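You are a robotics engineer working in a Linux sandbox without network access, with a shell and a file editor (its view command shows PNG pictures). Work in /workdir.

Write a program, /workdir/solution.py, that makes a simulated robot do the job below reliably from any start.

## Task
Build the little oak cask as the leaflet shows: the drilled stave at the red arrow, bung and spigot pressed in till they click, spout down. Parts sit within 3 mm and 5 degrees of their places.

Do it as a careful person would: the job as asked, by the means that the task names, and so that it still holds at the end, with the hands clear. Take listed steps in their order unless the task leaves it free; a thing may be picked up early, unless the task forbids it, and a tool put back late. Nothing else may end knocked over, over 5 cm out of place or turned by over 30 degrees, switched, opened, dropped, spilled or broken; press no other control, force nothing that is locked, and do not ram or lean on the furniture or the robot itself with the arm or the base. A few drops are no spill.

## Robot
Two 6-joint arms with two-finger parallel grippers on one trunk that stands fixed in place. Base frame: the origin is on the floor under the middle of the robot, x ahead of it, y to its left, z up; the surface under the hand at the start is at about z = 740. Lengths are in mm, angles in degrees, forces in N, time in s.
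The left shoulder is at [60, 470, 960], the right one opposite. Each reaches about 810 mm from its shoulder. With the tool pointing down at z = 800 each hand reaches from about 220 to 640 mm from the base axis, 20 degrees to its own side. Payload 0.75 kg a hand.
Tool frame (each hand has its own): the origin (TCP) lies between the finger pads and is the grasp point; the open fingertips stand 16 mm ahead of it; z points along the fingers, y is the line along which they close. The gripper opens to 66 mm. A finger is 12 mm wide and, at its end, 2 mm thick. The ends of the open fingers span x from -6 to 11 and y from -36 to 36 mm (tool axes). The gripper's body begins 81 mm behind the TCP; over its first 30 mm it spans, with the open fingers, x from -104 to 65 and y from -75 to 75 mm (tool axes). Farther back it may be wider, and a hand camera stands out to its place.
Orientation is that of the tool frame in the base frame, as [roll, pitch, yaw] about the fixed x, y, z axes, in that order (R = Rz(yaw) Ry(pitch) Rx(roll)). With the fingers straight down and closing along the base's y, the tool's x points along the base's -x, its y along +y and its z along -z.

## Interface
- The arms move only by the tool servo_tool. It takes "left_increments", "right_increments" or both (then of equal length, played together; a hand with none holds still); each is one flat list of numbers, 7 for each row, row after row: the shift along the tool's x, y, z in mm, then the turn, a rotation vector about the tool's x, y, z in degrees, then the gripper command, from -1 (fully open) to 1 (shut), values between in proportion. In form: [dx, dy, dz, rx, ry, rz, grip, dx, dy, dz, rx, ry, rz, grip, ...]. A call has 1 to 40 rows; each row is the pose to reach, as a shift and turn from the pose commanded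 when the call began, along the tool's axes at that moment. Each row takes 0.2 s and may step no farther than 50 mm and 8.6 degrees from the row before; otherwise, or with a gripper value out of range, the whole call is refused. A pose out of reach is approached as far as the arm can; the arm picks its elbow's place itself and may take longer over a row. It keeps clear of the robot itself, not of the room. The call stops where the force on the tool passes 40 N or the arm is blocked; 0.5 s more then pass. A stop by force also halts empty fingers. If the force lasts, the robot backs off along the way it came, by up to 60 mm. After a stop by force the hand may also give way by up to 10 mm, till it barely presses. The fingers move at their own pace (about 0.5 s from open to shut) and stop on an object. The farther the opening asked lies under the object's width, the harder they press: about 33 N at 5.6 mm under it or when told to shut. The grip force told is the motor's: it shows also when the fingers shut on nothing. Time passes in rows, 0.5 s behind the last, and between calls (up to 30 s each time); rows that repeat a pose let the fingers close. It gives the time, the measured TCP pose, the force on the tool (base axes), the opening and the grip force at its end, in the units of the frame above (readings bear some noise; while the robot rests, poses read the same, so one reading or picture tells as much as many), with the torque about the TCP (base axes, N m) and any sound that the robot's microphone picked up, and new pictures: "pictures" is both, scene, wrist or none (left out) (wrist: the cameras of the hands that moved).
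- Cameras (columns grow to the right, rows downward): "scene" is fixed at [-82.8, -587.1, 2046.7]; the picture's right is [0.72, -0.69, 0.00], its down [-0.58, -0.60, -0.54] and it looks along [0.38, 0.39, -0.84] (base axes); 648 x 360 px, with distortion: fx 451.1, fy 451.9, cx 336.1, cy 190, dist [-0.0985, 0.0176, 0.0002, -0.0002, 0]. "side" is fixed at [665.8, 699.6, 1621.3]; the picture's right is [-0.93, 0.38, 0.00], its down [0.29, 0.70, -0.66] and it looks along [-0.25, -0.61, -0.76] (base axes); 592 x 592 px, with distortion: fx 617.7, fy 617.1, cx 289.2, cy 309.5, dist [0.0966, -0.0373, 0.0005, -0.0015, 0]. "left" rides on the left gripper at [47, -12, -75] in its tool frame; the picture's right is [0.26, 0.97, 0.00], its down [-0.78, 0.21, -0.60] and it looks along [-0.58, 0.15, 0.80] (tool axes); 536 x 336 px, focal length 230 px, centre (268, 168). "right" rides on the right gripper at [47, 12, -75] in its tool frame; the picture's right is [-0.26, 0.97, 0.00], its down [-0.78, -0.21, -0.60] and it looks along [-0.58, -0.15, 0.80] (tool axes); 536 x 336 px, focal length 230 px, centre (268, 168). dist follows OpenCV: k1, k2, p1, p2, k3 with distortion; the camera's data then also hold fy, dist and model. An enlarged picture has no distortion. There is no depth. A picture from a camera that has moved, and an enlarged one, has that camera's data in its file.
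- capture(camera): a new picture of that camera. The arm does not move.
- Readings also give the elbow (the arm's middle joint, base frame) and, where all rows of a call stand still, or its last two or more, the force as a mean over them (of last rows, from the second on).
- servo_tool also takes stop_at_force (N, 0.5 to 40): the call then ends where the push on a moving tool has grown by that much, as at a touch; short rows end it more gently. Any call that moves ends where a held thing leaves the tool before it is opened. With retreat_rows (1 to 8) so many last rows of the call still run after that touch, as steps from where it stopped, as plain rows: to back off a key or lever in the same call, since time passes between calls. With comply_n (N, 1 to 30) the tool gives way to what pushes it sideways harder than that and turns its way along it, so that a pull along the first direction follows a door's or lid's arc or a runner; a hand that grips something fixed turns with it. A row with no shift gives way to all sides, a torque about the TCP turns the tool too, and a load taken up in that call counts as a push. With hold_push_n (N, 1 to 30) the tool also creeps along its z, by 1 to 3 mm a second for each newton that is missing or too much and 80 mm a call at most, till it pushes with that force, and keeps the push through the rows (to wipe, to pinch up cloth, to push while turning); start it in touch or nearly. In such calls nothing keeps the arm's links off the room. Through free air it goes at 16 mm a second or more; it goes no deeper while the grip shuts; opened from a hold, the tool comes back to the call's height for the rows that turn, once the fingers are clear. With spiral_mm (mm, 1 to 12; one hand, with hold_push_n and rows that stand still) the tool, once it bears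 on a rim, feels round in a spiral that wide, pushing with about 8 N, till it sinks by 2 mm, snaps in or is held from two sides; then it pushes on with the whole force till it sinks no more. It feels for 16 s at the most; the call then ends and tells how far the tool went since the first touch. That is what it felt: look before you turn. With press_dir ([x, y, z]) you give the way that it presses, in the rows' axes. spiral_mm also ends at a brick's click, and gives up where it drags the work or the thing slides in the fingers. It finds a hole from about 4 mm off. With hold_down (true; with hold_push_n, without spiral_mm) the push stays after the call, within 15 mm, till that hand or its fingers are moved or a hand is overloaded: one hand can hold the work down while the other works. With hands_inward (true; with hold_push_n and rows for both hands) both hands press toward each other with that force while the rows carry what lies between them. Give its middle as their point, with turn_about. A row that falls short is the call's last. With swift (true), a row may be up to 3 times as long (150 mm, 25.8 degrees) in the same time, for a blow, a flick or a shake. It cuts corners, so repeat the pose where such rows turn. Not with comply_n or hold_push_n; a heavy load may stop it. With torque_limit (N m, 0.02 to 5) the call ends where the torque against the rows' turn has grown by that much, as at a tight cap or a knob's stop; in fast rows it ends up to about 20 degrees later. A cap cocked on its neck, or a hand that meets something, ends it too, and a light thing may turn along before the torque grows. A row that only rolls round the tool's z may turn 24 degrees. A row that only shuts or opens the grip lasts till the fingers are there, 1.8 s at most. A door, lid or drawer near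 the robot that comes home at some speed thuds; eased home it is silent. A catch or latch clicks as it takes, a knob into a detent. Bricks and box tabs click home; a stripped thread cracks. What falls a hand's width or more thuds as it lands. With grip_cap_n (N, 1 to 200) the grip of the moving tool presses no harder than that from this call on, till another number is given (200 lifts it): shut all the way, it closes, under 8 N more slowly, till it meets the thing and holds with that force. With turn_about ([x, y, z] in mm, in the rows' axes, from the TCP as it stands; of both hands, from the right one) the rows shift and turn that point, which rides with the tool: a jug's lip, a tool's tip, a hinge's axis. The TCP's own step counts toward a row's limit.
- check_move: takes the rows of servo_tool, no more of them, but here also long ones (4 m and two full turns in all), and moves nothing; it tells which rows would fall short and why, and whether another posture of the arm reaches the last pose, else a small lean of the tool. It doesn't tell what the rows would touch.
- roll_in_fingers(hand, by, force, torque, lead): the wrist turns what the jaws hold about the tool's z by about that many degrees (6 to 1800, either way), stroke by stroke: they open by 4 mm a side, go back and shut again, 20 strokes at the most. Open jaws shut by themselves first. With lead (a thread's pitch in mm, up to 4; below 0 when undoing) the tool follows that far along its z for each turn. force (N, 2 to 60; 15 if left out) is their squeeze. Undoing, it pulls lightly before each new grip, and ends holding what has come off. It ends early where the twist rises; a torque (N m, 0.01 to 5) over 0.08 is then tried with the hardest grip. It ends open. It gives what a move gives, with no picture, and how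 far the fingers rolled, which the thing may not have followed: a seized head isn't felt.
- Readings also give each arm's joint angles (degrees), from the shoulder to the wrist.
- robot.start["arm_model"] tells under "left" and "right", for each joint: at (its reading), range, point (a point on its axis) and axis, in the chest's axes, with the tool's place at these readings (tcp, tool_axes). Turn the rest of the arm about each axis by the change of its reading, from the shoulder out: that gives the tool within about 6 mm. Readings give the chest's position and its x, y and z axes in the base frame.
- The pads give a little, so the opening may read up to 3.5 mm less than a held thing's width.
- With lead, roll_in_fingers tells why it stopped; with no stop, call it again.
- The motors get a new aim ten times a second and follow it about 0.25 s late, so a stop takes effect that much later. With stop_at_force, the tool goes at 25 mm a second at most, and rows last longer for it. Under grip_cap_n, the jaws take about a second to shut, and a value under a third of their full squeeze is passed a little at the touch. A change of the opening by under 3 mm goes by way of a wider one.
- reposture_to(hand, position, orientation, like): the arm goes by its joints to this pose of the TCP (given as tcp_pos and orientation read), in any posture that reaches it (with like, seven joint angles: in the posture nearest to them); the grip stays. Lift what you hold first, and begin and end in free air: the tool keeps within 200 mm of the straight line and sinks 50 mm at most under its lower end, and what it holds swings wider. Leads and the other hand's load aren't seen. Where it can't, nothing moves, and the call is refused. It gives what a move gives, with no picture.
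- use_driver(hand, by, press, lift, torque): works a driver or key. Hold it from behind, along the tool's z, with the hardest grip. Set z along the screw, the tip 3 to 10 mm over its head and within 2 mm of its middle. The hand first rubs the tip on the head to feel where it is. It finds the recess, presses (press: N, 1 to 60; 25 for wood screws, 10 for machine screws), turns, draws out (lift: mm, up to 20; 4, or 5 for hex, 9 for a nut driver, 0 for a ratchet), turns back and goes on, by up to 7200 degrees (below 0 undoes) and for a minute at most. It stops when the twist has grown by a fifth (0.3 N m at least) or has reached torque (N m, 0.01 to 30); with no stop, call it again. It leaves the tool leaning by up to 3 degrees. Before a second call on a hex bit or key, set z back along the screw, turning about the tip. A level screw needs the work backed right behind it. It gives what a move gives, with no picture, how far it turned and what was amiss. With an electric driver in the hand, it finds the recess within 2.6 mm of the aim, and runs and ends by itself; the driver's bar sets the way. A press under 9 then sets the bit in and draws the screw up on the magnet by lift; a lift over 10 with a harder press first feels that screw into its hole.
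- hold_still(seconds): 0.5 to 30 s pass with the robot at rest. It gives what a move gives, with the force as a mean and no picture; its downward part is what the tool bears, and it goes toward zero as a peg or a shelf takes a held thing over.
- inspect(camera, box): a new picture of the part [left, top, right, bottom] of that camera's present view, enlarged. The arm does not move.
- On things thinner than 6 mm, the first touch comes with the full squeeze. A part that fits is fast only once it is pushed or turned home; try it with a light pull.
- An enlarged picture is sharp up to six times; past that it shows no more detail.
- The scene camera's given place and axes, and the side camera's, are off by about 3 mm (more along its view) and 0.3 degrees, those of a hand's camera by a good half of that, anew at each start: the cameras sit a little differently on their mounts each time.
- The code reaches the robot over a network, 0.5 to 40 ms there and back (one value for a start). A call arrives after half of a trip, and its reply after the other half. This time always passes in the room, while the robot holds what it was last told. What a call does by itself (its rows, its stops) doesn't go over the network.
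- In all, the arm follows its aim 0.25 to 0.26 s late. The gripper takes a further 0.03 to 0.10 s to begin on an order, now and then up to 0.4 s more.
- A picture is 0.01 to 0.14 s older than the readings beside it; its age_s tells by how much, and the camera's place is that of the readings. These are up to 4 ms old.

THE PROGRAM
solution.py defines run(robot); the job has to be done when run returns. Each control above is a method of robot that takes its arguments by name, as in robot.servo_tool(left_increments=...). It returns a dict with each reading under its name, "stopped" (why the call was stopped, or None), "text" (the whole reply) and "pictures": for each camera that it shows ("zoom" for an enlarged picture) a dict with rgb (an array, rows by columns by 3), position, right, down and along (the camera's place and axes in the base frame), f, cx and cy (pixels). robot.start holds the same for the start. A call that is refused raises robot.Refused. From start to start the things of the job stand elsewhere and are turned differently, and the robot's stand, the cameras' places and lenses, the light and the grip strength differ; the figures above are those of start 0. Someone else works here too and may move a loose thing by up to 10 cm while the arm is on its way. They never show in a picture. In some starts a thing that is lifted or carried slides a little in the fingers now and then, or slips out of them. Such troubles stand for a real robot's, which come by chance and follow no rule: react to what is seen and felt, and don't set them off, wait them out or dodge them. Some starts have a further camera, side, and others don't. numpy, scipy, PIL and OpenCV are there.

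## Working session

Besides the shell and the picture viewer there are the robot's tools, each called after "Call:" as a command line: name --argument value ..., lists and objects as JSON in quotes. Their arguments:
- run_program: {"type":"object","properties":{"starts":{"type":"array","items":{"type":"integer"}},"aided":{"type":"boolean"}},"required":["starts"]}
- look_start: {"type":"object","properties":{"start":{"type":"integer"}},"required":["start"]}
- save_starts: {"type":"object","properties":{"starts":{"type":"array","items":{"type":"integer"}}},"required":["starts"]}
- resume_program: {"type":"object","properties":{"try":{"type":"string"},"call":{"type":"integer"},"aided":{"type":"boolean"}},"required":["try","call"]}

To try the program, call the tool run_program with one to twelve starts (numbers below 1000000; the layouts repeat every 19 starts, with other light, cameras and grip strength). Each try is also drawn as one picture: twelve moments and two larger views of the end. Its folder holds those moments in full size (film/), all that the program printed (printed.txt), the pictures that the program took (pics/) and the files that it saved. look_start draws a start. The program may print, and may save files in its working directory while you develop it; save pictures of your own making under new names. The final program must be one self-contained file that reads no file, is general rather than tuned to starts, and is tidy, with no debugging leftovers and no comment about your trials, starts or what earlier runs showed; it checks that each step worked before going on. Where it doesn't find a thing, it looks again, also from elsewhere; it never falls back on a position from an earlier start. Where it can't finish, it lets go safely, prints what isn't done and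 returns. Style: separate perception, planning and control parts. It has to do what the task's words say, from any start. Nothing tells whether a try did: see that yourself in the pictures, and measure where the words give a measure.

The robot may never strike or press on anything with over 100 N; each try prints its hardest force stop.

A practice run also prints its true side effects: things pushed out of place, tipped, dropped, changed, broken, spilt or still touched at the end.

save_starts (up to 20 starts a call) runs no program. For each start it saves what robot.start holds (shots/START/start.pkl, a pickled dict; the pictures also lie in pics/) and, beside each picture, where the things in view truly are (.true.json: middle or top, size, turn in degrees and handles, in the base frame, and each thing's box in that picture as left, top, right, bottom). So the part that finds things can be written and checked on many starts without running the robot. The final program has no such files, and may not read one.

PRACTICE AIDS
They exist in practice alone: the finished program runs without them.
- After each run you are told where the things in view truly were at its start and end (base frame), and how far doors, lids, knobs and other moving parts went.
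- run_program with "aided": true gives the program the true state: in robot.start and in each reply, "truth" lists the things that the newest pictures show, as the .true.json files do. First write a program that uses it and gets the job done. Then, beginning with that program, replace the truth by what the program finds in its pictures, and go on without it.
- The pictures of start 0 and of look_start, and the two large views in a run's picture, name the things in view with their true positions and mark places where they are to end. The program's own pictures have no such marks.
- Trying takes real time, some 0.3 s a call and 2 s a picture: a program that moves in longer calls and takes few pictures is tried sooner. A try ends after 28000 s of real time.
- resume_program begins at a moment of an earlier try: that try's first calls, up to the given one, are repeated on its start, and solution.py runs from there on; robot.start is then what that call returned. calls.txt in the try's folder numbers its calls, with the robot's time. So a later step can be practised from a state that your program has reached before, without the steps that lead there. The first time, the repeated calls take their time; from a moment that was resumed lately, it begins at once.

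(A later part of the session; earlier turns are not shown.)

```bash
cd /workdir; sed -n 260,510p src/g2_grips.py
```

```text
            costs = np.where(families < 0, np.inf, costs)
        for place in shunned:
            costs = costs + 1.5 * (norm(apply(tools, -30 * Z) - apply(place, -30 * Z)) < 20)
        for hand in HANDS:
            own, live = np.full(len(tools), np.inf), np.flatnonzero(tools[:, 2, 2] < 0.3)
            own[live] = costs[live] + self.strain_at(hand, tools[live], pose(30 * Z) @ tools[live])
            onward = np.where(np.isin(families, [grip.family for grip in lasts if grip.hand == hand]), 0, HAND_OVER_COST)
            found = []
            for batch in cheapest_first(own + onward, 150, most):
                found += [Grip(poses[k], widths[k], own[k] + cost, hand, families[k], opening, way_out)
                          for k, cost, opening, way_out in zip(batch, *self._open_hand(
                              hand, tools[batch], widths[batch], thing, obstacles, (18, 12, 7))) if np.isfinite(cost)]
                if len(found) > 30:
                    break
            ways += found
        return ways

    def placings(self, hand, thing, grips, seat, slack=0.0, most=120):
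        """For each grip, the best way in which this hand can seat the part with it, or None.

        slack is how much of the usual margins may be given up.
        """
        spins = KINDS[thing.name].spins
        held = (spins[:, None] @ np.array([grip.pose for grip in grips])).reshape(-1, 4, 4)
        widths, costs = np.tile([(grip.width, grip.cost) for grip in grips], (len(spins), 1)).T
        obstacles = [body.grown(-slack) for body in self.planner.room([thing])] + [STAND]
        coming = [seat.at(seat.engage + 3) @ held, seat.at(seat.engage + 3, 1) @ held,
                  seat.at(seat.engage + 20, 1) @ held]
        costs = (costs + norm(held[:, :3, 3] - seat.tip) / 250
                 + self.strain_at(hand, *coming, seat.at(seat.shorts[-1]) @ held, slack=slack))
        by_grip = costs.reshape(len(spins), -1)
        by_grip[by_grip > np.sort(by_grip, 0)[:5][-1]] = np.inf
        for tools in coming:
            live = np.flatnonzero(np.isfinite(costs))
            room = hand_clearance(tools[live], widths[live], obstacles)
            costs[live] += np.where(room < 3, np.inf, 0.08 * np.maximum(6 - room, 0))
        best = [None] * len(grips)
        for rank, short in enumerate(seat.shorts):
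            live = [k for k in np.argsort(costs) if np.isfinite(costs[k]) and not best[k % len(grips)]][:most]
            found = self._open_hand(hand, seat.at(short) @ held[live], widths[live],
                                    Body("", thing.shape, seat.at(short)), obstacles, (12, 7), slack) if live else ()
            for k, cost, opening, way_out in zip(live, *found):
                cost, j = cost + costs[k] + 0.5 * rank, k % len(grips)
                if cost < (best[j].cost if best[j] else np.inf):
                    best[j] = Placing(cost, spins[k // len(grips)], short, opening, way_out)
        return best

    def ways_to_seat(self, thing, seat):
        """The grips, one of each family, from which a hand can seat the part."""
        grips = KINDS[thing.name].grips
        return [replace(grip, hand=hand, cost=placing.cost) for hand in HANDS
                for grip, placing in zip(grips, self.placings(hand, thing, grips, seat)) if placing]

    def _meeting_strain(self, shape, grip):
        tools = self.meetings @ pose(-shape.centre) @ grip.pose
        joints = backward(grip.hand, tools) - self.world.state[self.world.arm_slots[grip.hand]][OFFSET]
        return strain(joints) + np.where(room_to_move(joints) > 8, 0, np.inf)

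    @staticmethod
    def _room_between(giver, takers):
        """How far each taker's hand stays from the giver's, as the one comes and the other leaves."""
        tools, openings = np.array([grip.pose for grip in takers]), np.array([grip.width + 16 for grip in takers])
        return np.min([hand_clearance(tools @ pose(-b * Z), openings,
                                      hand_bodies("", giver.pose @ pose(-a * Z), giver.width + 14))
                       for a, b in ((0, 0), (0, 30), (30, 0))], 0)

    def meeting(self, thing, giver, taker, strains):
        """The pose at which the part can pass from one grip to the other, or None."""
        planner, world = self.planner, self.world
        x, y, z = world.on_kit(self.meetings)[:, :3, 3].T
        costs = strains + z / 200 + np.maximum(TABLE_EDGE + 100 - x, 0) / 70 + np.maximum(120 - np.hypot(x, y), 0) / 80
        parts = self.meetings[[k for k in np.argsort(costs)[:30] if np.isfinite(costs[k])]] @ pose(-thing.shape.centre)
        obstacles = planner.room([thing])
        for grip, back in itertools.product((giver, taker), (0, STAND_OFF)):
            if len(parts):
                joints = world.posture(grip.hand, parts @ grip.pose @ pose(-back * Z))
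                parts = parts[(room_to_move(joints) > JOINT_MARGIN) & (clearance(thing.shape, parts, obstacles) > 24)
                              & (planner.arm_clearance(grip.hand, joints, obstacles, FULL_OPENING, False) > 20)]
        for part in parts:
            giving = arm_bodies(giver.hand, *world.reach(giver.hand, world.posture(giver.hand, part @ giver.pose)), 40)
            taking = world.posture(taker.hand, part @ taker.pose @ pose(np.outer([0, -STAND_OFF], Z)))
            if (planner.arm_clearance(taker.hand, taking, giving[3:], FULL_OPENING, False).min() > 20
                    and clearance(LIMB, planner.forearms(taker.hand, taking), giving).min() > 24):
                return part
        return None

    def _passes(self, thing, givers, takers):
        """Yield (cost, giver, taker, strains) for the pairs of grips that may meet."""
        reach = {}

        def strains_of(grip):
            if id(grip) not in reach:
                reach[id(grip)] = self._meeting_strain(thing.shape, grip)
            return reach[id(grip)]

        for giver in givers:
            others = [taker for taker in takers if taker.hand != giver.hand]
            for taker, room in zip(others, self._room_between(giver, others) if others else ()):
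                if room > 12:
                    strains = strains_of(giver) + strains_of(taker)
                    count = np.isfinite(strains).sum()
                    if count:
                        yield HAND_OVER_COST + 0.08 * (FAR - room) + 1 / count + strains.min(), giver, taker, strains

    def chain(self, thing, firsts, lasts):
        """The cheapest row of grips from one of the firsts to a family of the lasts.

        Returns (cost, first grip, the grip that takes over from it or None, where they meet) or None.
        """
        kind, last_cost = KINDS[thing.name], {(grip.hand, grip.family): grip.cost for grip in lasts}
        direct = [(grip.cost + last_cost[grip.hand, grip.family], grip, None, None)
                  for grip in firsts if (grip.hand, grip.family) in last_cost]
        best = min(direct, key=lambda plan: plan[0], default=None)
        if not firsts or not lasts or (best and best[0] < 2.5 + min(g.cost for g in firsts) + min(last_cost.values())):
            return best
        firsts, lasts = varied(firsts, 10), varied(lasts, 10)
        lasts = [replace(grip, pose=spin @ grip.pose) for grip in lasts for spin in kind.spins[::3]]
        plans = [(giver.cost + cost + taker.cost, giver, taker, strains)
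                 for cost, giver, taker, strains in self._passes(thing, firsts, lasts)]
        found = self._first_workable(thing, plans)
        if not found and not best:
            middles = [replace(grip, hand=hand) for hand in HANDS for grip in kind.all_grips() if grip.cost < 0.25]
            middles = [middles[k] for k in self.planner.random.permutation(len(middles))[:140]]
            onward = {}
            for cost, last, middle, strains in self._passes(thing, lasts, middles):
                if np.isfinite(strains).sum() > 3:
                    onward[id(middle)] = min(onward.get(id(middle), np.inf), cost + last.cost)
            plans = [(giver.cost + cost + taker.cost + onward[id(taker)], giver, taker, strains)
                     for cost, giver, taker, strains in self._passes(thing, firsts, [g for g in middles if id(g) in onward])]
            found = self._first_workable(thing, plans)
        return min(filter(None, (best, found)), key=lambda plan: plan[0], default=None)

    def _first_workable(self, thing, plans):
        for cost, giver, taker, strains in sorted(plans, key=lambda plan: plan[0])[:25]:
            part = self.meeting(thing, giver, taker, strains)
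            if part is not None:
                return cost, giver, taker, part
        return None


def varied(grips, most):
    """The cheapest grips of each hand, leaving out those much like a cheaper one."""
    chosen = []
    for hand in HANDS:
        own = [grip for grip in grips if grip.hand == hand]
        if own:
            places = apply(np.array([grip.pose for grip in own]), np.array([0 * X, -50 * Z, 30 * X])).reshape(-1, 9)
            chosen += [own[k] for k in distinct(places, -np.array([grip.cost for grip in own]), 24, most)]
    return chosen


# ======================================================================================
# Planning: pressing on a part, dragging it, and laying it down.
# ======================================================================================

@dataclass
class Touch:
    """Shut fingertips that meet a point of a part and then go on by a shift, all in the part's frame."""
    cost: float
    hand: str
    pose: np.ndarray
    point: np.ndarray
    shift: np.ndarray


def pressing_points(thing, seat):
    """Where a part that hangs short of its seat is pressed."""
    if thing.name in HOOPS or thing.name == "lid":
        radius, height = (thing.shape.corners[:, 0].max() - 0.5, thing.shape.corners[:, 2].max())
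        rim = circle(44, 7.3, 36) if thing.name == "lid" else circle(radius, height, 36)
        return apply(thing.pose, rim[np.argsort(-apply(thing.pose, rim)[:, 2])[:7]])
    ends = {"stick": 120 * Z, "bung": 14.1 * Z, "spigot": -39.1 * X}
    return apply(thing.pose, np.array([ends.get(seat.name, [-2.5, 0, STAVE_HEIGHT])]))


class TouchPlanner:
    def __init__(self, grips):
        self.grips, self.planner, self.world, self.random = grips, grips.planner, grips.world, grips.planner.random

    def touch(self, thing, points, way, shifts=None, worth=0.0, count=4000):
        """The best way to press along way on one of these points, each with its shift and its worth; or None."""
        shifts = np.zeros_like(points) if shifts is None else shifts
        which = self.random.integers(len(points), size=count)
        tools = frame(0 * Z, way + 0.75 * self.random.normal(size=(count, 3)), self.random.normal(size=(count, 3)))
        corners = apply(tools, FINGERTIPS)
        foremost = np.exp(corners @ way - (corners @ way).max(1, keepdims=True))
        tools = pose(points[which] - (corners * foremost[..., None]).sum(1) / foremost.sum(1, keepdims=True)) @ tools
        slant = angle(tools[:, :3, 2], way)
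        costs = np.where(slant < 62, slant / 40, np.inf) - np.broadcast_to(worth, len(points))[which]
        stages = [pose(-4 * way) @ tools, pose(shifts[which]) @ tools, pose(-14 * way) @ tools,
                  pose(-14 * way) @ tools @ pose(-STAND_OFF * Z)]
        obstacles, found = self.planner.room([thing]) + [STAND], []
        for hand in HANDS:
            own = costs + self.grips.strain_at(hand, *stages)
            for batch in cheapest_first(own, 100, 800):
                room = np.min([hand_clearance(stage[batch], 0, obstacles) + 1.5 for stage in stages]
                              + [hand_clearance(stage[batch], 0, [thing]) + 2 for stage in stages[::2]], 0)
                room[clearance(LIMB, self.planner.forearms(hand, self.world.posture(hand, tools[batch])), obstacles) < 12] = 0
                found += [(own[k] + 0.3 * max(4 - free, 0), hand, k) for k, free in zip(batch, room) if free > 1]
                if sum(other == hand for _, other, _ in found) > 10:
                    break
        if not found:
            return None
        cost, hand, k = min(found)
        back = inv(thing.pose)
        return Touch(cost, hand, back @ tools[k], apply(back, points[which[k]]), back[:3, :3] @ shifts[which[k]])

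    def drag(self, thing, count=400):
        """A touch that draws a part out of a tight spot or nearer to an arm; or None."""
        shape, obstacles = thing.shape, self.planner.room([thing])[1:]
        skin = apply(thing.pose, np.vstack([solid.skin for solid in shape.bulk[:1]]))
        axis = thing.pose[:3, 2]
        along = (skin - thing.centre) @ axis
        stations = self.random.uniform(-0.8, 0.8, count) * along.max()
        heights = np.exp((skin[:, 2] - skin[:, 2].max()) / 3) * (np.abs(along - stations[:, None]) < 12) + 1e-30
        points = heights @ skin / heights.sum(1, keepdims=True)
        shifts = heading(self.random.uniform(0, 360, count)) * self.random.uniform(12, 50, (count, 1))
        ends = pose(shifts + 4 * Z) @ thing.pose
        start = clearance(shape, pose(4 * Z) @ thing.pose[None], obstacles)[0]
        halfway, room = (clearance(shape, poses, obstacles) for poses in (pose(4 * Z + shifts / 2) @ thing.pose, ends))
        reach = np.min([norm((apply(ends, shape.centre) - shoulder)[:, :2]) for shoulder in SHOULDER.values()], 0)
        worth = np.minimum(room, 14) / 6 - np.maximum(reach - 560, 0) / 25 - np.abs(stations) / 70
        on_table = apply(self.world.on_kit(ends), shape.centre)[:, 0] > TABLE_EDGE + 40
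        usable = on_table & (np.minimum(halfway, room) > min(start, 0) - 3)
        if not usable.any():
            return None
        worth = worth + 0.3 * self.random.normal(size=count)
        return self.touch(thing, points[usable], -Z, shifts[usable], worth[usable], 12000)

    def resting_place(self, thing, count=20000):
        """A tool pose at which the held part hangs low over a free spot of the mat or the table; or None."""
        hand, world = thing.holder, self.world
        side = 1 if hand == "left" else -1
        spots = self.random.uniform([-150, 130], [40, 500], (count, 2)) * [1, side]
        in_hand = inv(world.tool(hand)) @ thing.pose
        parts = pose(np.c_[spots, floor_heights(spots)], Rotation.random(count, self.random).as_matrix())
        parts = world.kit.pose @ parts @ pose(-thing.shape.centre)
        bodies = [Body("", thing.shape, in_hand), *hand_bodies(hand, np.eye(4), world.opening[hand] + 12)]
        corners = np.vstack([apply(body.pose, body.shape.corners[::len(body.shape.corners) // 48 + 1]) for body in bodies])
        floors = apply(parts, thing.shape.centre)[:, 2]
        lifts = floors - apply(parts @ inv(in_hand), corners)[..., 2].min(1) + 5
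        tools = pose(np.outer(lifts, Z)) @ parts @ inv(in_hand)
        costs = lifts / 8 + 10 * (parts[:, 2, 2] < 0) * (thing.name == "lid") + self.grips.strain_at(hand, tools, pose(50 * Z) @ tools)
        obstacles = self.planner.room()
        for batch in cheapest_first(costs, 100, 1500):
            joints = world.posture(hand, tools[batch])
            free = ((self.planner.arm_clearance(hand, joints, obstacles[1:], FULL_OPENING) > 12)
                    & (self.planner.arm_clearance(hand, joints, obstacles[:1]) > -3))
            if free.any():
                return tools[batch[free][0]]
        return None
```

```bash
cd /workdir; cat src/h_control.py
```

```text
# ======================================================================================
# Control: moving the soft arms, working the grippers and taking pictures.
# ======================================================================================

FRICTION_LAG = np.array([0.26, 0.75, 0.42, 0.2, 0.17, 0.27])
JOINT_STIFFNESS = np.array([0.85, 2.6, 2.2, 1.1, 0.64, 0.15])  # N m per degree
LEAST_STEP = np.array([0.5, 0.7, 0.7, 0.55, 0.55, 0.6])
SHUT = 0.0


class Lag:
    """A Kalman filter, for each joint, of how far its aim has to lead it: for its load and for its friction."""

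    def __init__(self):
        self.state = np.c_[np.zeros(6), FRICTION_LAG]
        self.spread = np.array([np.diag([0.3, 0.25 * size]) ** 2 for size in FRICTION_LAG])

    def lead(self, ways):
        return self.state[:, 0] + ways * self.state[:, 1]

    def learn(self, lead, steps):
        """Take in the lead that is left after these steps; only joints that ran at the end tell anything."""
        travel = min(np.abs(steps.sum(0)[:5]).max(), 40)
        self.spread[:, 0, 0] += 0.05 ** 2 + (travel * np.array([0.001, 0.012, 0.008, 0.012, 0.008, 0.003])) ** 2
        slopes = np.c_[np.ones(6), np.sign(steps[-1])]
        along = (self.spread @ slopes[..., None])[..., 0]
        gain = along / (dot(slopes, along) + 0.17 ** 2)[:, None] * (np.abs(steps[-1]) > 0.4)[:, None]
        self.state += gain * np.clip(lead - dot(slopes, self.state), -1, 1)[:, None]
        self.spread -= gain[:, :, None] * along[:, None, :]


class Setback(Exception):
    """A step didn't work; the work can go on from a new look at things."""


class Lost(Setback):
    def __init__(self, thing, what="isn't where it was"):
        super().__init__(f"the {thing.name} {what}")
        self.thing = thing


class Driver:
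    """Plays joint paths as servo rows, leading each joint by the lag that friction gives it."""

    def __init__(self, robot, world):
        self.robot, self.world, self.reply = robot, world, robot.start
        self.aim = dict(world.joints)
        self.lag = {hand: Lag() for hand in HANDS}
        self.opening = {hand: FULL_OPENING for hand in HANDS}
        self.aim_is_known = {hand: False for hand in HANDS}
        self.clicks = 0

    def _take(self, reply):
        self.reply = reply
        self.world.read(reply)
        self.clicks += "click" in reply["text"]

    def _lose_aim(self, hand):
        self.aim[hand], self.aim_is_known[hand] = self.world.joints[hand], False

    def _check_hold(self, hand):
        for thing in self.world.held_by(hand) if self.opening[hand] == SHUT else ():
            if "left the tool" in (self.reply["stopped"] or "") or (self.world.opening[hand] < 3 and thing.name not in HOOPS):
                self.world.put(thing, thing.pose, doubt(5, 5))
                raise Lost(thing, "has slipped out")

    def regain_aim(self, hand):
        """In free air, set the commanded pose to the present one, so that it is known again."""
        if not self.aim_is_known[hand]:
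            joints = self.world.joints[hand]
            try:
                self._take(self.robot.reposture_to(hand=hand, position=list(self.reply[hand + "_tcp_pos"]),
                                                   orientation=list(self.reply[hand + "_orientation"])))
                self.aim[hand], self.aim_is_known[hand] = joints, True
            except self.robot.Refused:
                pass

    def _play(self, hand, aims, most_lag=np.inf):
        """Send commanded postures as rows. Returns whether all of them ran, with no joint left far behind."""
        for part in np.array_split(aims, (len(aims) + 39) // 40):
            rows = inv(forward(hand, self.aim[hand])[0]) @ forward(hand, part)[0]
            grip = np.full(len(rows), 1 - 2 * self.opening[hand] / FULL_OPENING)
            increments = np.c_[rows[:, :3, 3], rotvec(rows), grip].ravel().tolist()
            self._take(self.robot.servo_tool(**{hand + "_increments": increments}))
            self.aim[hand] = part[-1]
            stopped = (self.reply["stopped"] or "commanded pose is now" in self.reply["text"]
                       or np.abs(part[-1] - self.world.joints[hand]).max() > most_lag)
            if stopped:
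                self._lose_aim(hand)
            self._check_hold(hand)
            if stopped:
                return False
        return True

    def _in_rows(self, hand, path, leads, pace):
        """The aims, row by row, for a path: before each leg the aim takes its lead, then it goes pace mm a row."""
        joints = self.world.joints[hand]
        stops = np.c_[np.repeat([joints, *path], 2, 0)[:-1], np.repeat([self.aim[hand] - joints, *leads], 2, 0)[1:]]
        fine = np.vstack([stops[:1], *[np.linspace(a, b, 30)[1:] for a, b in zip(stops, stops[1:])]])
        tools = forward(hand, fine[:, :6])[0]
        mm, degrees = gap(tools[:-1], tools[1:])
        effort = np.max([mm / pace, degrees / min(7.2, pace / 3),
                         (np.abs(np.diff(fine, axis=0)) / np.repeat([11, 0.9], 6)).max(1)], 0)
        done = np.r_[0, np.cumsum(effort + 1e-9)]
        marks = np.linspace(0, done[-1], int(done[-1]) + 2)[1:]
        if pace > 6:
            marks = np.r_[marks[:-1], done[-1] - marks[0] * np.array([0.45, 0.15, 0])]
        rows = np.column_stack([np.interp(marks, done, column) for column in fine.T])
        return rows[:, :6] + rows[:, 6:]

    def follow(self, hand, path, pace=38.0, opening=None, in_touch=False):
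        """Lead the readings through these postures. Returns whether the move ran to its end."""
        if opening is not None:
            self.opening[hand] = opening
        path, lag = np.atleast_2d(path), self.lag[hand]
        steps = np.diff(np.vstack([self.world.joints[hand], path]), axis=0)
        ways = np.clip(steps / np.minimum(0.15, 0.1 * np.abs(steps).max(1, keepdims=True) + 1e-6), -1, 1)
        finished = self._play(hand, self._in_rows(hand, path, lag.lead(ways), pace), np.inf if in_touch else 6)
        if finished and not in_touch:
            lag.learn(self.aim[hand] - self.world.joints[hand], steps)
        return finished

    def grip(self, hand, opening):
        self.opening[hand] = min(opening, FULL_OPENING)
        self._play(hand, np.array([self.aim[hand]] * 3))
        return self.world.opening[hand]

    def force(self, hand):
        return norm(np.array(self.reply[hand + "_force"]))

    def _shift_aim(self, hand, aim, step):
        return self._play(hand, np.linspace(self.aim[hand], aim, int(np.abs(aim - self.aim[hand]).max() / step) + 3)[1:])

    def ease(self, hand):
        """Take the strain off an arm that has pressed on something."""
        self._shift_aim(hand, self.world.joints[hand] + self.lag[hand].lead(0), 1.2)

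    def slopes(self, hand, point):
        """How a point that rides with the tool moves with each joint, in m per radian."""
        tools = self.world.reach(hand, self.world.joints[hand] + 0.01 * np.eye(6))[0]
        return np.degrees(apply(tools @ inv(self.world.tool(hand)), point) - point) / 10

    def give(self, hand, point, force):
        """How many degrees each joint gives under a force at a point that rides with the tool."""
        return self.slopes(hand, point) @ force / JOINT_STIFFNESS

    def lean(self, hand, tool, point, force):
        """Aim beyond a pose by just as much as makes a point of the hand push with this force when it is there."""
        aim = self.world.posture(hand, tool) + self.give(hand, point, force)
        ways = np.clip((aim - self.world.joints[hand]) / 0.15, -1, 1)
        return self._shift_aim(hand, aim + self.lag[hand].lead(ways), 0.55)

    def outlook(self, camera):
        """A stand-in view that tells where things would appear in the camera's picture."""
        return self.world.view(camera, self.robot.start["pictures"][camera])

    def picture(self, camera, around=None):
        """A new view; with points to look around, an enlarged one of their surroundings."""
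        if around is None:
            return self.world.view(camera, self.robot.capture(camera=camera)["pictures"][camera])
        whole = self.outlook(camera)
        pixels = whole.project(around)
        low, high = pixels.min(0), pixels.max(0)
        half = whole.size / 2 * np.clip(((high - low + 8) / whole.size).max(), 1 / 6, 1)
        middle = np.clip((low + high) / 2, half, whole.size - half)
        frame_box = np.r_[middle - half, middle + half].astype(int).tolist()
        return self.world.view(camera, self.robot.inspect(camera=camera, box=frame_box)["pictures"]["zoom"])


class Mover(Driver):
    """Moves that keep clear of what the world knows."""

    def __init__(self, robot, planner):
        super().__init__(robot, planner.world)
        self.planner = planner

    def go(self, hand, joints, opening=None):
        """Travel to a posture; the other arm makes way if it has to and is free."""
        widest = None if opening is None else max(opening, self.world.opening[hand])
        route = self.planner.route(hand, joints, widest)
        if route is None and joints is not REST[hand] and not self.world.held_by(OTHER[hand]):
            self.park(OTHER[hand])
            route = self.planner.route(hand, joints, widest)
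        if route is None:
            raise Setback(f"no way for the {hand} arm")
        self.travel(hand, route, opening)

    def travel(self, hand, route, opening=None):
        if not self.follow(hand, route, opening=opening):
            raise Setback(f"the {hand} arm was stopped on its way")
        if not self.aim_is_known[hand]:
            self.regain_aim(hand)
            self.follow(hand, route[-1])

    def go_to(self, hand, tool, opening=None):
        joints = self.world.posture(hand, tool)
        if room_to_move(joints) < -3:
            raise Setback(f"a pose is out of the {hand} arm's reach")
        self.go(hand, joints, opening)

    def park(self, hand):
        if np.abs(self.world.joints[hand] - REST[hand]).max() > 2:
            self.go(hand, REST[hand])

    def make_room(self, hand, *tools):
        """Park the other arm if it would be near this one at any of these poses."""
        joints = self.world.posture(hand, np.array(tools))
        if self.planner.arm_clearance(hand, joints, self.planner.other_arm(hand), FULL_OPENING).min() < FAR:
            self.park(OTHER[hand])

    def slide(self, hand, *tools, pace=12.0, **options):
        """Lead the tool straight through these poses."""
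        path = self.planner.line(hand, tools)
        if path is None:
            raise Setback(f"the {hand} arm can't follow a line")
        if not self.follow(hand, path, pace, **options):
            raise Setback(f"the {hand} hand was stopped")

    def back_off(self, hand, way):
        """Draw the hand away along a vector, as far as the arm can follow it."""
        for share in (1, 0.6, 0.3):
            path = self.planner.line(hand, [pose(share * way) @ self.world.tool(hand)])
            if path is not None:
                return self.follow(hand, path, 10, in_touch=True)
        return False

    def land(self, hand, start, tool):
        """Come to a pose from about a start, with every joint running: one that is to move just a little sticks."""
        world = self.world
        first, goal = world.posture(hand, np.array([start, tool]))
        ways = np.where(np.abs(goal - first) > 0.15, np.sign(goal - first), list(itertools.product((1, -1), repeat=6)))
        firsts = goal - ways * np.maximum(np.abs(goal - first), LEAST_STEP)
        points = np.vstack([FINGERTIPS, *[apply(inv(world.tool(hand)) @ thing.pose, thing.shape.corners)
                                          for thing in world.held_by(hand)]])
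        stray = norm(apply(world.reach(hand, firsts)[0], points) - apply(start, points)).max(1)
        if not self.follow(hand, [firsts[stray.argmin()], goal], 4.5):
            raise Setback(f"the {hand} hand was stopped")
```

```bash
cd /workdir; cat src/i_eyes.py
```

```text
# ======================================================================================
# Looking: choosing pictures, and keeping the world up to date with them.
# ======================================================================================

# Zones of the table, as their corners in the kit's frame.
LEFT_ZONE, RIGHT_ZONE = np.array([[-235, 70], [235, 530]]), np.array([[-215, -440], [150, -80]])
HOLDER_ZONE, MIDDLE_ZONE = np.array([[-240, 110], [-100, 250]]), np.array([[-240, -140], [190, 140]])
WIDE_ZONES = (MIDDLE_ZONE, np.array([[-240, 0], [280, 600]]), np.array([[-240, -560], [280, 0]]))
USUAL_ZONES = {"stave": LEFT_ZONE, "tap stave": LEFT_ZONE, "stick": HOLDER_ZONE, "bung": HOLDER_ZONE,
               "spigot": MIDDLE_ZONE, "lid": RIGHT_ZONE, **dict.fromkeys(HOOPS, RIGHT_ZONE)}
HOMES = {"stick": pose(STICK_HOLDER), "bung": pose([-160, 187.1, -17.8]), "spigot": pose(SPIGOT_REST)}
LEAST_SCORES = {"stick": 20, "bung": 12, "spigot": 15, "lid": 40, **dict.fromkeys(HOOPS, 40)}
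# The least score, share and lead of a fit that is believed.
AS_EXPECTED, CLEARLY, BEYOND_DOUBT = (2.0, 0.45, 0.0), (8.0, 0.45, 1.5), (12.0, 0.5, 2.0)
# How far from a part, and how steeply from above, a hand's camera looks at it.
CLOSE_UP = (170, 280), (10, 85)


def within(zone, point):
    return ((point[:2] > zone[0]) & (point[:2] < zone[1])).all()


def spots_on(thing, centre=None, reach=60, most=24):
    """Some edge points of a thing: all over it, or near a point."""
    points = apply(thing.pose, thing.shape.points)
    if centre is not None:
        away = norm(points - centre)
        points = points[away < max(reach, away.min() + 15)]
    return points[::len(points) // most + 1]


def hand_near(point):
    return "left" if point[1] > 0 else "right"


def first_finds(studies, count):
    """The first so many views that showed a thing, allowing for two that didn't."""
    return list(itertools.islice(filter(None, itertools.islice(studies, count + 2)), count))


class Eyes:
    def __init__(self, mover):
        self.mover, self.planner, self.world = mover, mover.planner, mover.world
        self.fixed = [name for name in FIXED_CAMERAS if name in self.world.mounts]

    def look(self, camera, things=(), around=None, **search):
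        """Take a picture and measure the kit and these things. Returns the view and all that was found."""
        view = self.mover.picture(camera, around)
        found = [self.world.kit] if self.world.measure(camera, view, self.world.kit, enough=(30, 0.52)) else []
        return view, found + [thing for thing in things if self.world.measure(camera, view, thing, **search)]

    def look_closely(self, camera, things, spots, **search):
        """The same with an enlarged picture of the spots; no picture is taken if the camera can't show them."""
        outlook = self.mover.outlook(camera)
        shown = spots[outlook.shows(spots, self.world.things)]
        if len(shown) < 3 or (camera in HANDS and norm(shown - outlook.eye).min() > 400):
            return None, []
        return self.look(camera, things, np.vstack([shown, ball(shown.mean(0), 55)]), **search)

    def find_near(self, camera, view, thing, leeway):
        """Seek a thing in a view, farther from its supposed place than its doubt allows."""
        self.world.loosen(thing, leeway)
        fit = self.world.measure(camera, view, thing, BEYOND_DOUBT, samples=5000)
        if not fit:
            self.world.loosen(thing, -leeway)
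        return fit

    def _move_to_see(self, hand, spots, known, distances, elevations, avoid):
        world, planner = self.world, self.planner
        opening = world.opening[hand] if world.held_by(hand) else FULL_OPENING
        scenery = [thing for thing in world.things if thing.holder != hand] + world.arm(OTHER[hand])
        for _ in range(4):
            found = planner.viewpoint(hand, spots, known, scenery, planner.surroundings(hand) + list(avoid),
                                      distances, elevations, opening)
            route = planner.route(hand, found[0], opening) if found and found[1] > 0 else None
            if route is not None:
                self.mover.travel(hand, route, None if world.held_by(hand) else opening)
                return True
        return False

    def tour(self, hand, spots, distances, elevations, avoid=()):
        """Bring a hand's camera to one viewpoint after another, each adding most to what is known of the spots."""
        known = np.tile(0.1 * np.eye(3), (len(spots), 1, 1))
        while self._move_to_see(hand, spots, known, distances, elevations, avoid):
            outlook = self.mover.outlook(hand)
            known += bearing_information(outlook.eye, spots) * outlook.shows(spots, self.world.things)[:, None, None]
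            yield

    def studies(self, thing, hand, spots, hosts=(), avoid=()):
        """Measure a thing from ever new viewpoints; yields each view in the kit's frame, or None if it isn't found."""
        leeway = doubt(4, 5)
        for _ in self.tour(hand, spots, *CLOSE_UP, avoid):
            whole, found = self.look(hand, [thing], sure=CLEARLY)
            if thing not in found and self.find_near(hand, whole, thing, leeway):
                found.append(thing)
            close, also = self.look_closely(hand, [*hosts, thing], spots, sure=AS_EXPECTED if thing in found else CLEARLY)
            if thing in found + also:
                yield (close or whole).seen_from(self.world.kit.pose)
            else:
                leeway = doubt(8, 12)
                yield None

    def watch(self, thing, seat, spots, hosts=()):
        """Measure a held part in one camera after another, till its tip's place is well known.

        Returns whether any camera found it.
        """
        seen = False
        for camera in (OTHER[thing.holder], *reversed(self.fixed), thing.holder):
            seen |= thing in self.look_closely(camera, [*hosts, thing], spots)[1]
            if seen and self.world.doubt_between(thing, seat.tip, seat.host) < 0.4:
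                break
        return seen

    def find_in_hand(self, thing):
        """Measure how a part sits in the hand. Returns whether it was found."""
        if thing in self.look(thing.holder, [thing], sure=CLEARLY, samples=5000)[1]:
            return True
        return bool(first_finds(self.studies(thing, OTHER[thing.holder], spots_on(thing)), 1))

    def others_on_kit(self, thing):
        back = inv(self.world.kit.pose)
        return [other.moved(back) for other in self.world.things if other is not thing]

    def check_ends(self, thing, views):
        """Turn a stave over or end for end if the views, in the kit's frame, show it so. Returns whether they do."""
        world, others, fits = self.world, self.others_on_kit(thing), []
        for at in world.on_kit(thing.pose) @ STAVE_FLIPS:
            fit = locate(views, Body("", STAVE, at), doubt(3, 3), others, 2, 400)
            fits.append(replace(fit, score=fit.score + shade_score(views, Body("", STAVE, fit.pose), others)))
        best = max(fits, key=lambda fit: fit.score)
        if best.score < 1.05 * fits[0].score + 4:
            return False
        world.put(thing, world.kit.pose @ best.pose, doubt(2, 2), thing.holder)
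        return True

    def _views_at_hand(self, spots, cameras):
        looks = [self.look_closely(camera, (), spots) for camera in cameras]
        return [view.seen_from(self.world.kit.pose) for view, found in looks if found]

    def _views_around(self, spots, count):
        return [view for hand in HANDS for _ in itertools.islice(self.tour(hand, spots, (200, 300), (10, 70)), count)
                for view in self._views_at_hand(spots, [hand])]

    def _fit_in_seat(self, seat, views):
        """The best pose, in the kit's frame, for a part that is in its seat or caught on its way there."""
        others, shape = self.others_on_kit(seat.thing), seat.thing.shape
        spread = doubt([1.5, 1.5, 3], [3, 3, 1]) if seat.has_play else doubt(2, 2)
        fits = [locate(views, Body("", shape, self.world.on_kit(seat.at(height))), spread, others, 2, 600)
                for height in seat.perches]
        return max(fits, key=lambda fit: fit.score)

    def examine(self, seat):
        """Measure the part that has been let go at a seat; with more views unless it is plainly home."""
        thing, world = seat.thing, self.world
        spots = np.vstack([spots_on(Body("", thing.shape, seat.at(height))) for height in (0, seat.perches[-1])])
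        views = self._views_at_hand(spots, (*HANDS, *self.fixed))
        fit = self._fit_in_seat(seat, views)
        if len(views) < 2 or fit.share < 0.5 or not seat.is_home(world.kit.pose @ fit.pose):
            fit = self._fit_in_seat(seat, views + self._views_around(spots, 1))
        if fit.share < 0.35:
            raise Lost(thing)
        world.put(thing, world.kit.pose @ fit.pose, fit.spread + doubt(0.3, 0.3))

    def review(self, seats):
        """Those of the filled seats whose parts now seem to be out of place."""
        spots = np.vstack([spots_on(seat.thing, most=8) for seat in seats])
        views = self._views_around(spots, 2) + self._views_at_hand(spots, self.fixed)
        fits = [self._fit_in_seat(seat, views) for seat in seats]
        return [seat for seat, fit in zip(seats, fits)
                if fit.in_sight > 40 and (fit.share < 0.35 or not seat.is_home(self.world.kit.pose @ fit.pose, 0.8))]


class Scout:
    """Finds the kit and the parts whose places aren't known."""

    def __init__(self, eyes):
        self.eyes, self.mover, self.planner, self.world = eyes, eyes.mover, eyes.planner, eyes.world
        self.searches = Counter()

    def get_bearings(self):
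        """Find the kit and the leaflet, and learn how each arm differs from its readings."""
        world, mover = self.world, self.mover
        for hand in HANDS:
            world.measure_fingers(hand, mover.picture(hand))
            mover.regain_aim(hand)
            mover.follow(hand, REST[hand])
        table = apply(IN_FRONT, box(-240, 330, -450, 450, TABLE_LEVEL, 10))
        views = [(camera, mover.picture(camera, table)) for camera in self.eyes.fixed]
        if not [1 for camera, view in views if world.measure(camera, view, world.kit, samples=8000)]:
            raise Setback("the kit isn't to be seen")
        if not world.named("leaflet"):
            leaflet = world.add("leaflet", LEAFLET, world.kit.pose @ pose([190, 0, TABLE_LEVEL]),
                                doubt([20, 35, 2], [0.3, 1.5, 9]))
            world.measure(*views[0], leaflet)
        base = spots_on(world.kit, world.kit.pose[:3, 3], 120)
        for hand in HANDS:
            found = 0
            for _ in itertools.islice(self.eyes.tour(hand, base, (270, 360), (45, 85)), 5):
                view = mover.picture(hand)
                world.measure_fingers(hand, view)
                found += bool(world.measure(hand, view, world.kit, (30, 0.4, 5), samples=5000))
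                if found == 2:
                    break
            mover.park(hand)
        return True

    def _gather_views(self, zone, count):
        """Views of a zone from several sides, in the kit's frame."""
        world, eyes = self.world, self.eyes
        hand = hand_near(apply(world.kit.pose, np.r_[zone.mean(0), 0]))
        self.mover.park(OTHER[hand])
        spots = np.stack(np.meshgrid(*np.linspace(*zone, 9).T), -1).reshape(-1, 2)
        spots = apply(world.kit.pose, np.c_[spots, floor_heights(spots) + 30])
        around, views = spots if np.ptp(zone, axis=0).max() < 200 else None, []
        for _ in itertools.islice(eyes.tour(hand, spots, (240, 380), (50, 88)), count + 2):
            view, found = eyes.look(hand, around=around)
            views += [view.seen_from(world.kit.pose)] if found else []
            if len(views) == count:
                break
        self.mover.park(hand)
        return views + [eyes.look(camera, around=spots)[0].seen_from(world.kit.pose) for camera in eyes.fixed]

    def lacking(self, name):
        """How many parts of this name are nowhere in the world; the tap stave counts as a stave."""
        if "stave" in name:
            return 10 - len(self.world.named("stave") + self.world.named("tap stave"))
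        return 1 - len(self.world.named(name))

    def _check_known(self, zone, views):
        """Correct or forget the loose parts in a zone. Returns all that is known, in the kit's frame."""
        world = self.world
        bodies = {thing: thing.moved(inv(world.kit.pose)) for thing in world.things}
        for thing, body in list(bodies.items()):
            if thing.name in KINDS and not thing.seated and within(zone, body.centre):
                fit = refine(views, body, doubt(2, 2), [other for other in bodies.values() if other is not body])
                if fit.share >= 0.42:
                    body.pose = fit.pose
                    world.put(thing, world.kit.pose @ fit.pose, fit.spread + doubt(1, 1))
                elif fit.in_sight > 20:
                    world.forget(thing)
                    del bodies[thing]
        return bodies.values()

    def take_stock(self, zone, names, count):
        """Look over a zone: check the loose parts known there, and seek the lacking ones of these names."""
        world, views = self.world, self._gather_views(zone, count)
        search = Search(views, self._check_known(zone, views))

        def add(name, fit):
            thing = world.add(name, KINDS[name].shape, world.kit.pose @ fit.pose, fit.spread + doubt(1, 1))
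            if name == "stave":
                thing.drilled = drilled_score(views, fit.pose, search.known)
            else:
                search.explain(Body(name, thing.shape, fit.pose))

        for name in [name for name in HOMES if name in names and self.lacking(name)]:
            fit = search.fit(KINDS[name].shape, HOMES[name])
            if fit.score > LEAST_SCORES[name] and fit.share > 0.5:
                add(name, fit)
        if any("stave" in name for name in names) and self.lacking("stave"):
            for fit in search.staves(self.lacking("stave")):
                add("stave", fit)
        for name in [name for name in names if name in LEAST_SCORES and self.lacking(name)]:
            shape = KINDS[name].shape
            fits = [search.fit(shape, at) for at in search.resting(shape, KINDS[name].rests, zone)]
            if name in HOOPS:
                fits = [fit for fit in fits if hoop_metal(views, Body(name, shape, fit.pose), search.known) == name]
            best = max(fits, key=lambda fit: fit.score, default=None)
            if best and best.score > LEAST_SCORES[name]:
                add(name, best)

    def survey(self):
        """The first look over the whole table."""
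        self.take_stock(RIGHT_ZONE, ["lid", *HOOPS, "spigot"], 4)
        self.take_stock(LEFT_ZONE, ["stick", "stave"], 8)
        self.planner.unseen_height = 12
        self.take_stock(HOLDER_ZONE, ["stick", "bung"], 3)
        return True

    def seek(self, name):
        """Look for a part where it usually is; when asked again, in one wider zone after another."""
        zones = (USUAL_ZONES[name], *WIDE_ZONES)
        self.searches[name] += 1
        self.take_stock(zones[(self.searches[name] - 1) % len(zones)], [name], 6)

    def seek_around(self, thing):
        """Give up what was known of a part, and look for it around its last place."""
        place = apply(inv(self.world.kit.pose), thing.centre)[:2]
        self.world.forget(thing)
        self.take_stock(np.clip(place + [[-150], [150]], *WORK_SPACE[:, :2]), [thing.name], 5)

    def find_tap_stave(self):
        """Look closely at the staves, the likeliest first, till one shows the tap hole."""
        eyes = self.eyes
        for thing in sorted(self.world.named("stave"), key=lambda thing: -thing.drilled):
            views = first_finds(eyes.studies(thing, hand_near(thing.centre), spots_on(thing, apply(thing.pose, TAP_HOLE))), 2)
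            eyes.check_ends(thing, views)
            thing.drilled = drilled_score(views, self.world.on_kit(thing.pose), [thing.moved(inv(self.world.kit.pose)),
                                                                                 *eyes.others_on_kit(thing)])
            if thing.drilled > 5:
                thing.name, thing.shape = "tap stave", TAP_STAVE
                return
```

```bash
cd /workdir; cat src/j_skills.py
```

```text
# ======================================================================================
# Control: taking a part up, passing it on, seating it, pressing on it and laying it down.
# ======================================================================================

IN_A_NEW_GRIP = doubt([2.5, 1.2, 2.5], 4.5)
AFTER_A_CARRY = doubt([1.2, 0.4, 1.2], [1, 2, 1])
AFTER_A_TOUCH = doubt([0.3, 0.15, 0.3], [0.3, 0.6, 0.3])
SEATING_FORCES, CLICKING_FORCES = (5, 9, 13), (8, 14, 20, 26, 32)
MOST_FORCE = 28
MOST_PECKS = 24


class Hands:
    def __init__(self, eyes):
        self.eyes, self.mover, self.world = eyes, eyes.mover, eyes.world

    def grip_on(self, thing):
        """The grip by which a part is held now."""
        hand = thing.holder
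        return Grip(inv(thing.pose) @ self.world.tool(hand), self.world.opening[hand] + 1.5, hand=hand)

    def _close_on(self, thing, grip):
        """Come to a grip from a stand-off, looking on the way, and shut the fingers."""
        hand, world, mover = grip.hand, self.world, self.mover

        def tool_at(distance):
            tool = thing.pose @ grip.pose
            return pose(distance * (-tool[:3, 2] if grip.way_out is None else grip.way_out)) @ tool

        if not thing.holder:
            mover.make_room(hand, tool_at(STAND_OFF), tool_at(0))
        mover.go_to(hand, tool_at(STAND_OFF), FULL_OPENING)
        planned = tool_at(0)
        world.loosen(thing, doubt(1.5, 1.5))
        if thing not in self.eyes.look(hand, [thing], sure=AS_EXPECTED)[1]:
            raise Lost(thing) if thing.holder else Setback(f"the {thing.name} isn't to be seen")
        if not thing.holder and np.any(np.array(gap(planned, tool_at(0))) > (5, 6)):
            raise Setback(f"the {thing.name} has shifted")
        mover.slide(hand, tool_at(22), opening=grip.opening)
        self.eyes.look(hand, [thing])
        if gap(tool_at(22), world.tool(hand))[0] > 2.5:
            mover.land(hand, tool_at(40), tool_at(22))
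        mover.slide(hand, tool_at(0), pace=8, in_touch=True)
        width = mover.grip(hand, SHUT)
        if not min(grip.width - 5, 5) < width < max(grip.width + 5, 42 * (grip.family < 0)):
            self._let_go_of(grip, tool_at(STAND_OFF))
            raise Lost(thing, "wasn't gripped as planned")

    def _let_go_of(self, grip, stand_off):
        self.mover.ease(grip.hand)
        self.mover.grip(grip.hand, max(grip.opening, self.world.opening[grip.hand] + 6))
        self.mover.back_off(grip.hand, (stand_off - self.world.tool(grip.hand))[:3, 3])

    def take(self, thing, grip):
        hand, world = grip.hand, self.world
        self._close_on(thing, grip)
        start = world.tool(hand)
        askew = np.abs(grip.pose[:3, 1]).max() < 0.999 and grip.family < 0
        world.put(thing, thing.pose, IN_A_NEW_GRIP + askew * doubt(2, 8), hand)
        self.mover.back_off(hand, 30 * Z)
        if (world.tool(hand) - start)[2, 3] < 16:
            self.mover.slide(hand, start, pace=6, in_touch=True)
            world.put(thing, thing.pose, doubt(3, 3))
            self._let_go_of(grip, pose(STAND_OFF * grip.way_out) @ start)
            raise Lost(thing, "doesn't come up")
        if not self.eyes.find_in_hand(thing):
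            raise Lost(thing)

    def pass_on(self, thing, taker, meeting):
        """Give a part from the hand that holds it to the other."""
        giver, world, mover = thing.holder, self.world, self.mover
        tool = meeting @ inv(thing.pose) @ world.tool(giver)
        mover.make_room(giver, tool)
        mover.go_to(giver, tool)
        world.loosen(thing, AFTER_A_CARRY)
        if thing not in self.eyes.look(giver, [thing], sure=AS_EXPECTED)[1] and not self.eyes.find_in_hand(thing):
            raise Lost(thing)
        self._close_on(thing, replace(taker, opening=min(taker.width + 18, FULL_OPENING)))
        world.put(thing, thing.pose, IN_A_NEW_GRIP, taker.hand)
        mover.grip(giver, world.opening[giver] + 16)
        mover.back_off(giver, -STAND_OFF * world.tool(giver)[:3, 2])
        if thing in self.eyes.look(giver, [thing], sure=CLEARLY)[1]:
            self.eyes.look(taker.hand, [thing])
        elif not self.eyes.find_in_hand(thing):
            raise Lost(thing)

    def lay_down(self, thing, tool):
        """Lower a held part till the tool has this pose, and let it go."""
        hand, world, mover = thing.holder, self.world, self.mover
        mover.make_room(hand, tool)
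        mover.go_to(hand, pose(50 * Z) @ tool)
        mover.slide(hand, tool, pace=6, in_touch=True)
        mover.grip(hand, world.opening[hand] + 14)
        world.put(thing, thing.pose, doubt(4, 6))
        mover.back_off(hand, STAND_OFF * unit(Z / 2 - tool[:3, 2]))

    def push(self, thing, touch, way, forces):
        """Press on a part with shut fingertips, harder and harder, and move them on. Returns whether it clicked."""
        hand, world, mover = touch.hand, self.world, self.mover

        def tool_at(distance, back=0.0):
            return pose(-distance * way) @ thing.pose @ touch.pose @ pose(-back * Z)

        mover.make_room(hand, tool_at(14, STAND_OFF), tool_at(0))
        mover.go_to(hand, tool_at(14, STAND_OFF), FULL_OPENING)
        self.eyes.look(hand, [thing])
        mover.grip(hand, SHUT)
        mover.slide(hand, tool_at(14))
        self.eyes.look(hand)
        mover.land(hand, tool_at(14), tool_at(3))
        point, shift, clicks = apply(thing.pose, touch.point), thing.pose[:3, :3] @ touch.shift, mover.clicks
        mover.lean(hand, tool_at(0), point, forces[0] * way)
        sideways = 3 * unit(shift - way * (shift @ way)) * (angle(shift, way) > 45)
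        for force in forces:
            if mover.clicks > clicks or mover.force(hand) > MOST_FORCE or not mover.lean(
                    hand, pose(shift) @ tool_at(0), point, force * way + sideways):
                break
        mover.ease(hand)
        mover.back_off(hand, -14 * way)
        mover.back_off(hand, -STAND_OFF * world.tool(hand)[:3, 2])
        world.put(thing, pose(0.7 * shift) @ thing.pose, doubt(1 + norm(shift) / 5, 1 + norm(shift) / 4))
        return mover.clicks > clicks


class Insertion:
    """Brings a held part into its seat: by sight up to the mouth, and from there by touch."""

    def __init__(self, eyes, thing, seat, placing):
        self.eyes, self.mover, self.world, self.random = eyes, eyes.mover, eyes.world, eyes.planner.random
        self.thing, self.seat, self.placing, self.hand = thing, seat, placing, thing.holder
        self.hosts = [seat.host] if seat.on else []
        self.studies = iter(())

    def run(self):
        self.line_up()
        self.enter()
        self.drive_home()
        self.let_go()

    def tool_at(self, height, aside=0.0):
        return self.seat.at(height, aside) @ self.placing.spin @ inv(self.thing.pose) @ self.world.tool(self.hand)

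    @property
    def tip(self):
        return apply(self.thing.pose, self.seat.tip)

    @property
    def spots(self):
        return np.vstack([spots_on(self.thing, self.tip), spots_on(self.thing, most=6)])

    def watch(self):
        if not self.eyes.watch(self.thing, self.seat, self.spots, self.hosts):
            self.world.loosen(self.thing, AFTER_A_CARRY)
            return self.eyes.watch(self.thing, self.seat, self.spots, self.hosts)
        return True

    def height(self):
        """How far the part is short of its seat; a wide part, at its hindmost side."""
        short, _, slant = self.seat.miss(self.thing.pose)
        return short + self.seat.has_play * 50 * np.sin(np.radians(slant))

    def height_after_touch(self):
        self.world.jog(self.hand)
        self.world.loosen(self.thing, AFTER_A_TOUCH)
        self.watch()
        return self.height()

    def line_up(self):
        """Hold the part before its seat, and measure it there with the other hand's camera."""
        thing, seat, hand, world = self.thing, self.seat, self.hand, self.world
        start, end = self.tool_at(seat.engage + 20, 1), self.tool_at(self.placing.short)
        later = (self.tool_at(seat.engage + 13), end, pose(STAND_OFF * self.placing.way_out) @ end)
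        self.mover.make_room(hand, start, *later)
        self.mover.go_to(hand, start)
        world.loosen(thing, AFTER_A_CARRY)
        avoid = [body.grown(ARM_MARGIN / 2) for tool in later
                 for body in arm_bodies(hand, *world.reach(hand, world.posture(hand, tool)), self.placing.opening)]
        at_mouth = apply(seat.at(seat.engage + 4) @ self.placing.spin @ inv(thing.pose), spots_on(thing, self.tip, 25, 8))
        self.studies = self.eyes.studies(thing, OTHER[hand], np.vstack([self.spots, at_mouth]), self.hosts, avoid)
        views = first_finds(self.studies, 2)
        if not views and not self.watch():
            raise Lost(thing)
        if "stave" in thing.name and views and self.eyes.check_ends(thing, views):
            raise Setback(f"the {thing.name} is the other way round")
        if np.any(np.array(gap(start, self.tool_at(seat.engage + 20, 1))) > (9, 6)):
            raise Setback(f"the {thing.name} has slid in the fingers")

    def stray(self, attempt):
        """Where to aim beside the hole: against the way that a blocked tip skids, and more at random each time."""
        inward = self.seat.inward
        skid = self.mover.give(self.hand, self.tip, -inward) @ self.mover.slopes(self.hand, self.tip)
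        skid = (skid - inward * (skid @ inward)) / abs(skid @ inward)
        dither = np.cross(inward, self.random.normal(size=3)) * min(0.12 * attempt, 1.1)
        return 0 * X if self.seat.has_play and attempt < 6 else dither - skid / max(norm(skid), 0.7)

    def hover(self, stray):
        """Come to rest just before the mouth, near enough to its line."""
        engage = self.seat.engage
        for _ in range(4):
            self.mover.land(self.hand, self.tool_at(engage + 13, 0.15), pose(stray) @ self.tool_at(engage + 3.5))
            if not self.watch():
                raise Lost(self.thing)
            if self.seat.miss(pose(-stray) @ self.thing.pose)[1] < 2:
                return

    def enter(self):
        """Peck at the hole till the part is in; one that has play must be centred as well."""
        seat, hand, mover = self.seat, self.hand, self.mover
        bottom = self.placing.short or -1.5
        depth = bottom if seat.has_play else max(seat.engage - 6, bottom)
        inside = seat.engage - min(3, (seat.engage - depth) / 3)
        for attempt in range(MOST_PECKS):
            stray = self.stray(attempt)
            self.hover(stray)
            mover.slide(hand, pose(stray) @ self.tool_at(depth), pace=3, in_touch=True)
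            if seat.miss(self.thing.pose)[0] < seat.engage - 1:
                if not seat.has_play:
                    mover.lean(hand, self.tool_at(depth), self.tip, 3 * seat.inward)
                is_in = self.height_after_touch() < inside
                if is_in and (not seat.has_play or seat.miss(self.thing.pose)[1] < 1 + attempt / 10):
                    return
            mover.slide(hand, self.tool_at(seat.engage + 6), pace=6, in_touch=True)
            self.world.loosen(self.thing, AFTER_A_TOUCH)
            if attempt % 4 == 3:
                next(self.studies, None)
        mover.slide(hand, self.tool_at(seat.engage + 20, 1))
        raise Setback(f"the {self.thing.name} doesn't go in")

    def drive_home(self):
        seat, mover, short = self.seat, self.mover, self.placing.short
        clicks = mover.clicks
        for force in CLICKING_FORCES if seat.needs_click else (0,) * int(short > 0) + SEATING_FORCES:
            is_done = mover.clicks > clicks if seat.needs_click else seat.has_play or self.height() < short + 1.5
            if is_done or mover.force(self.hand) > MOST_FORCE:
                break
            if not mover.lean(self.hand, self.tool_at(short), self.tip, force * seat.inward):
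                break
            self.height_after_touch()
        seat.has_clicked = mover.clicks > clicks

    def let_go(self):
        hand, world, mover = self.hand, self.world, self.mover
        if not self.seat.has_play:
            mover.ease(hand)
        mover.grip(hand, self.placing.opening)
        world.put(self.thing, self.seat.at(0) @ self.placing.spin, doubt(2, 2))
        self.seat.thing = self.thing
        mover.back_off(hand, STAND_OFF * self.placing.way_out)
```

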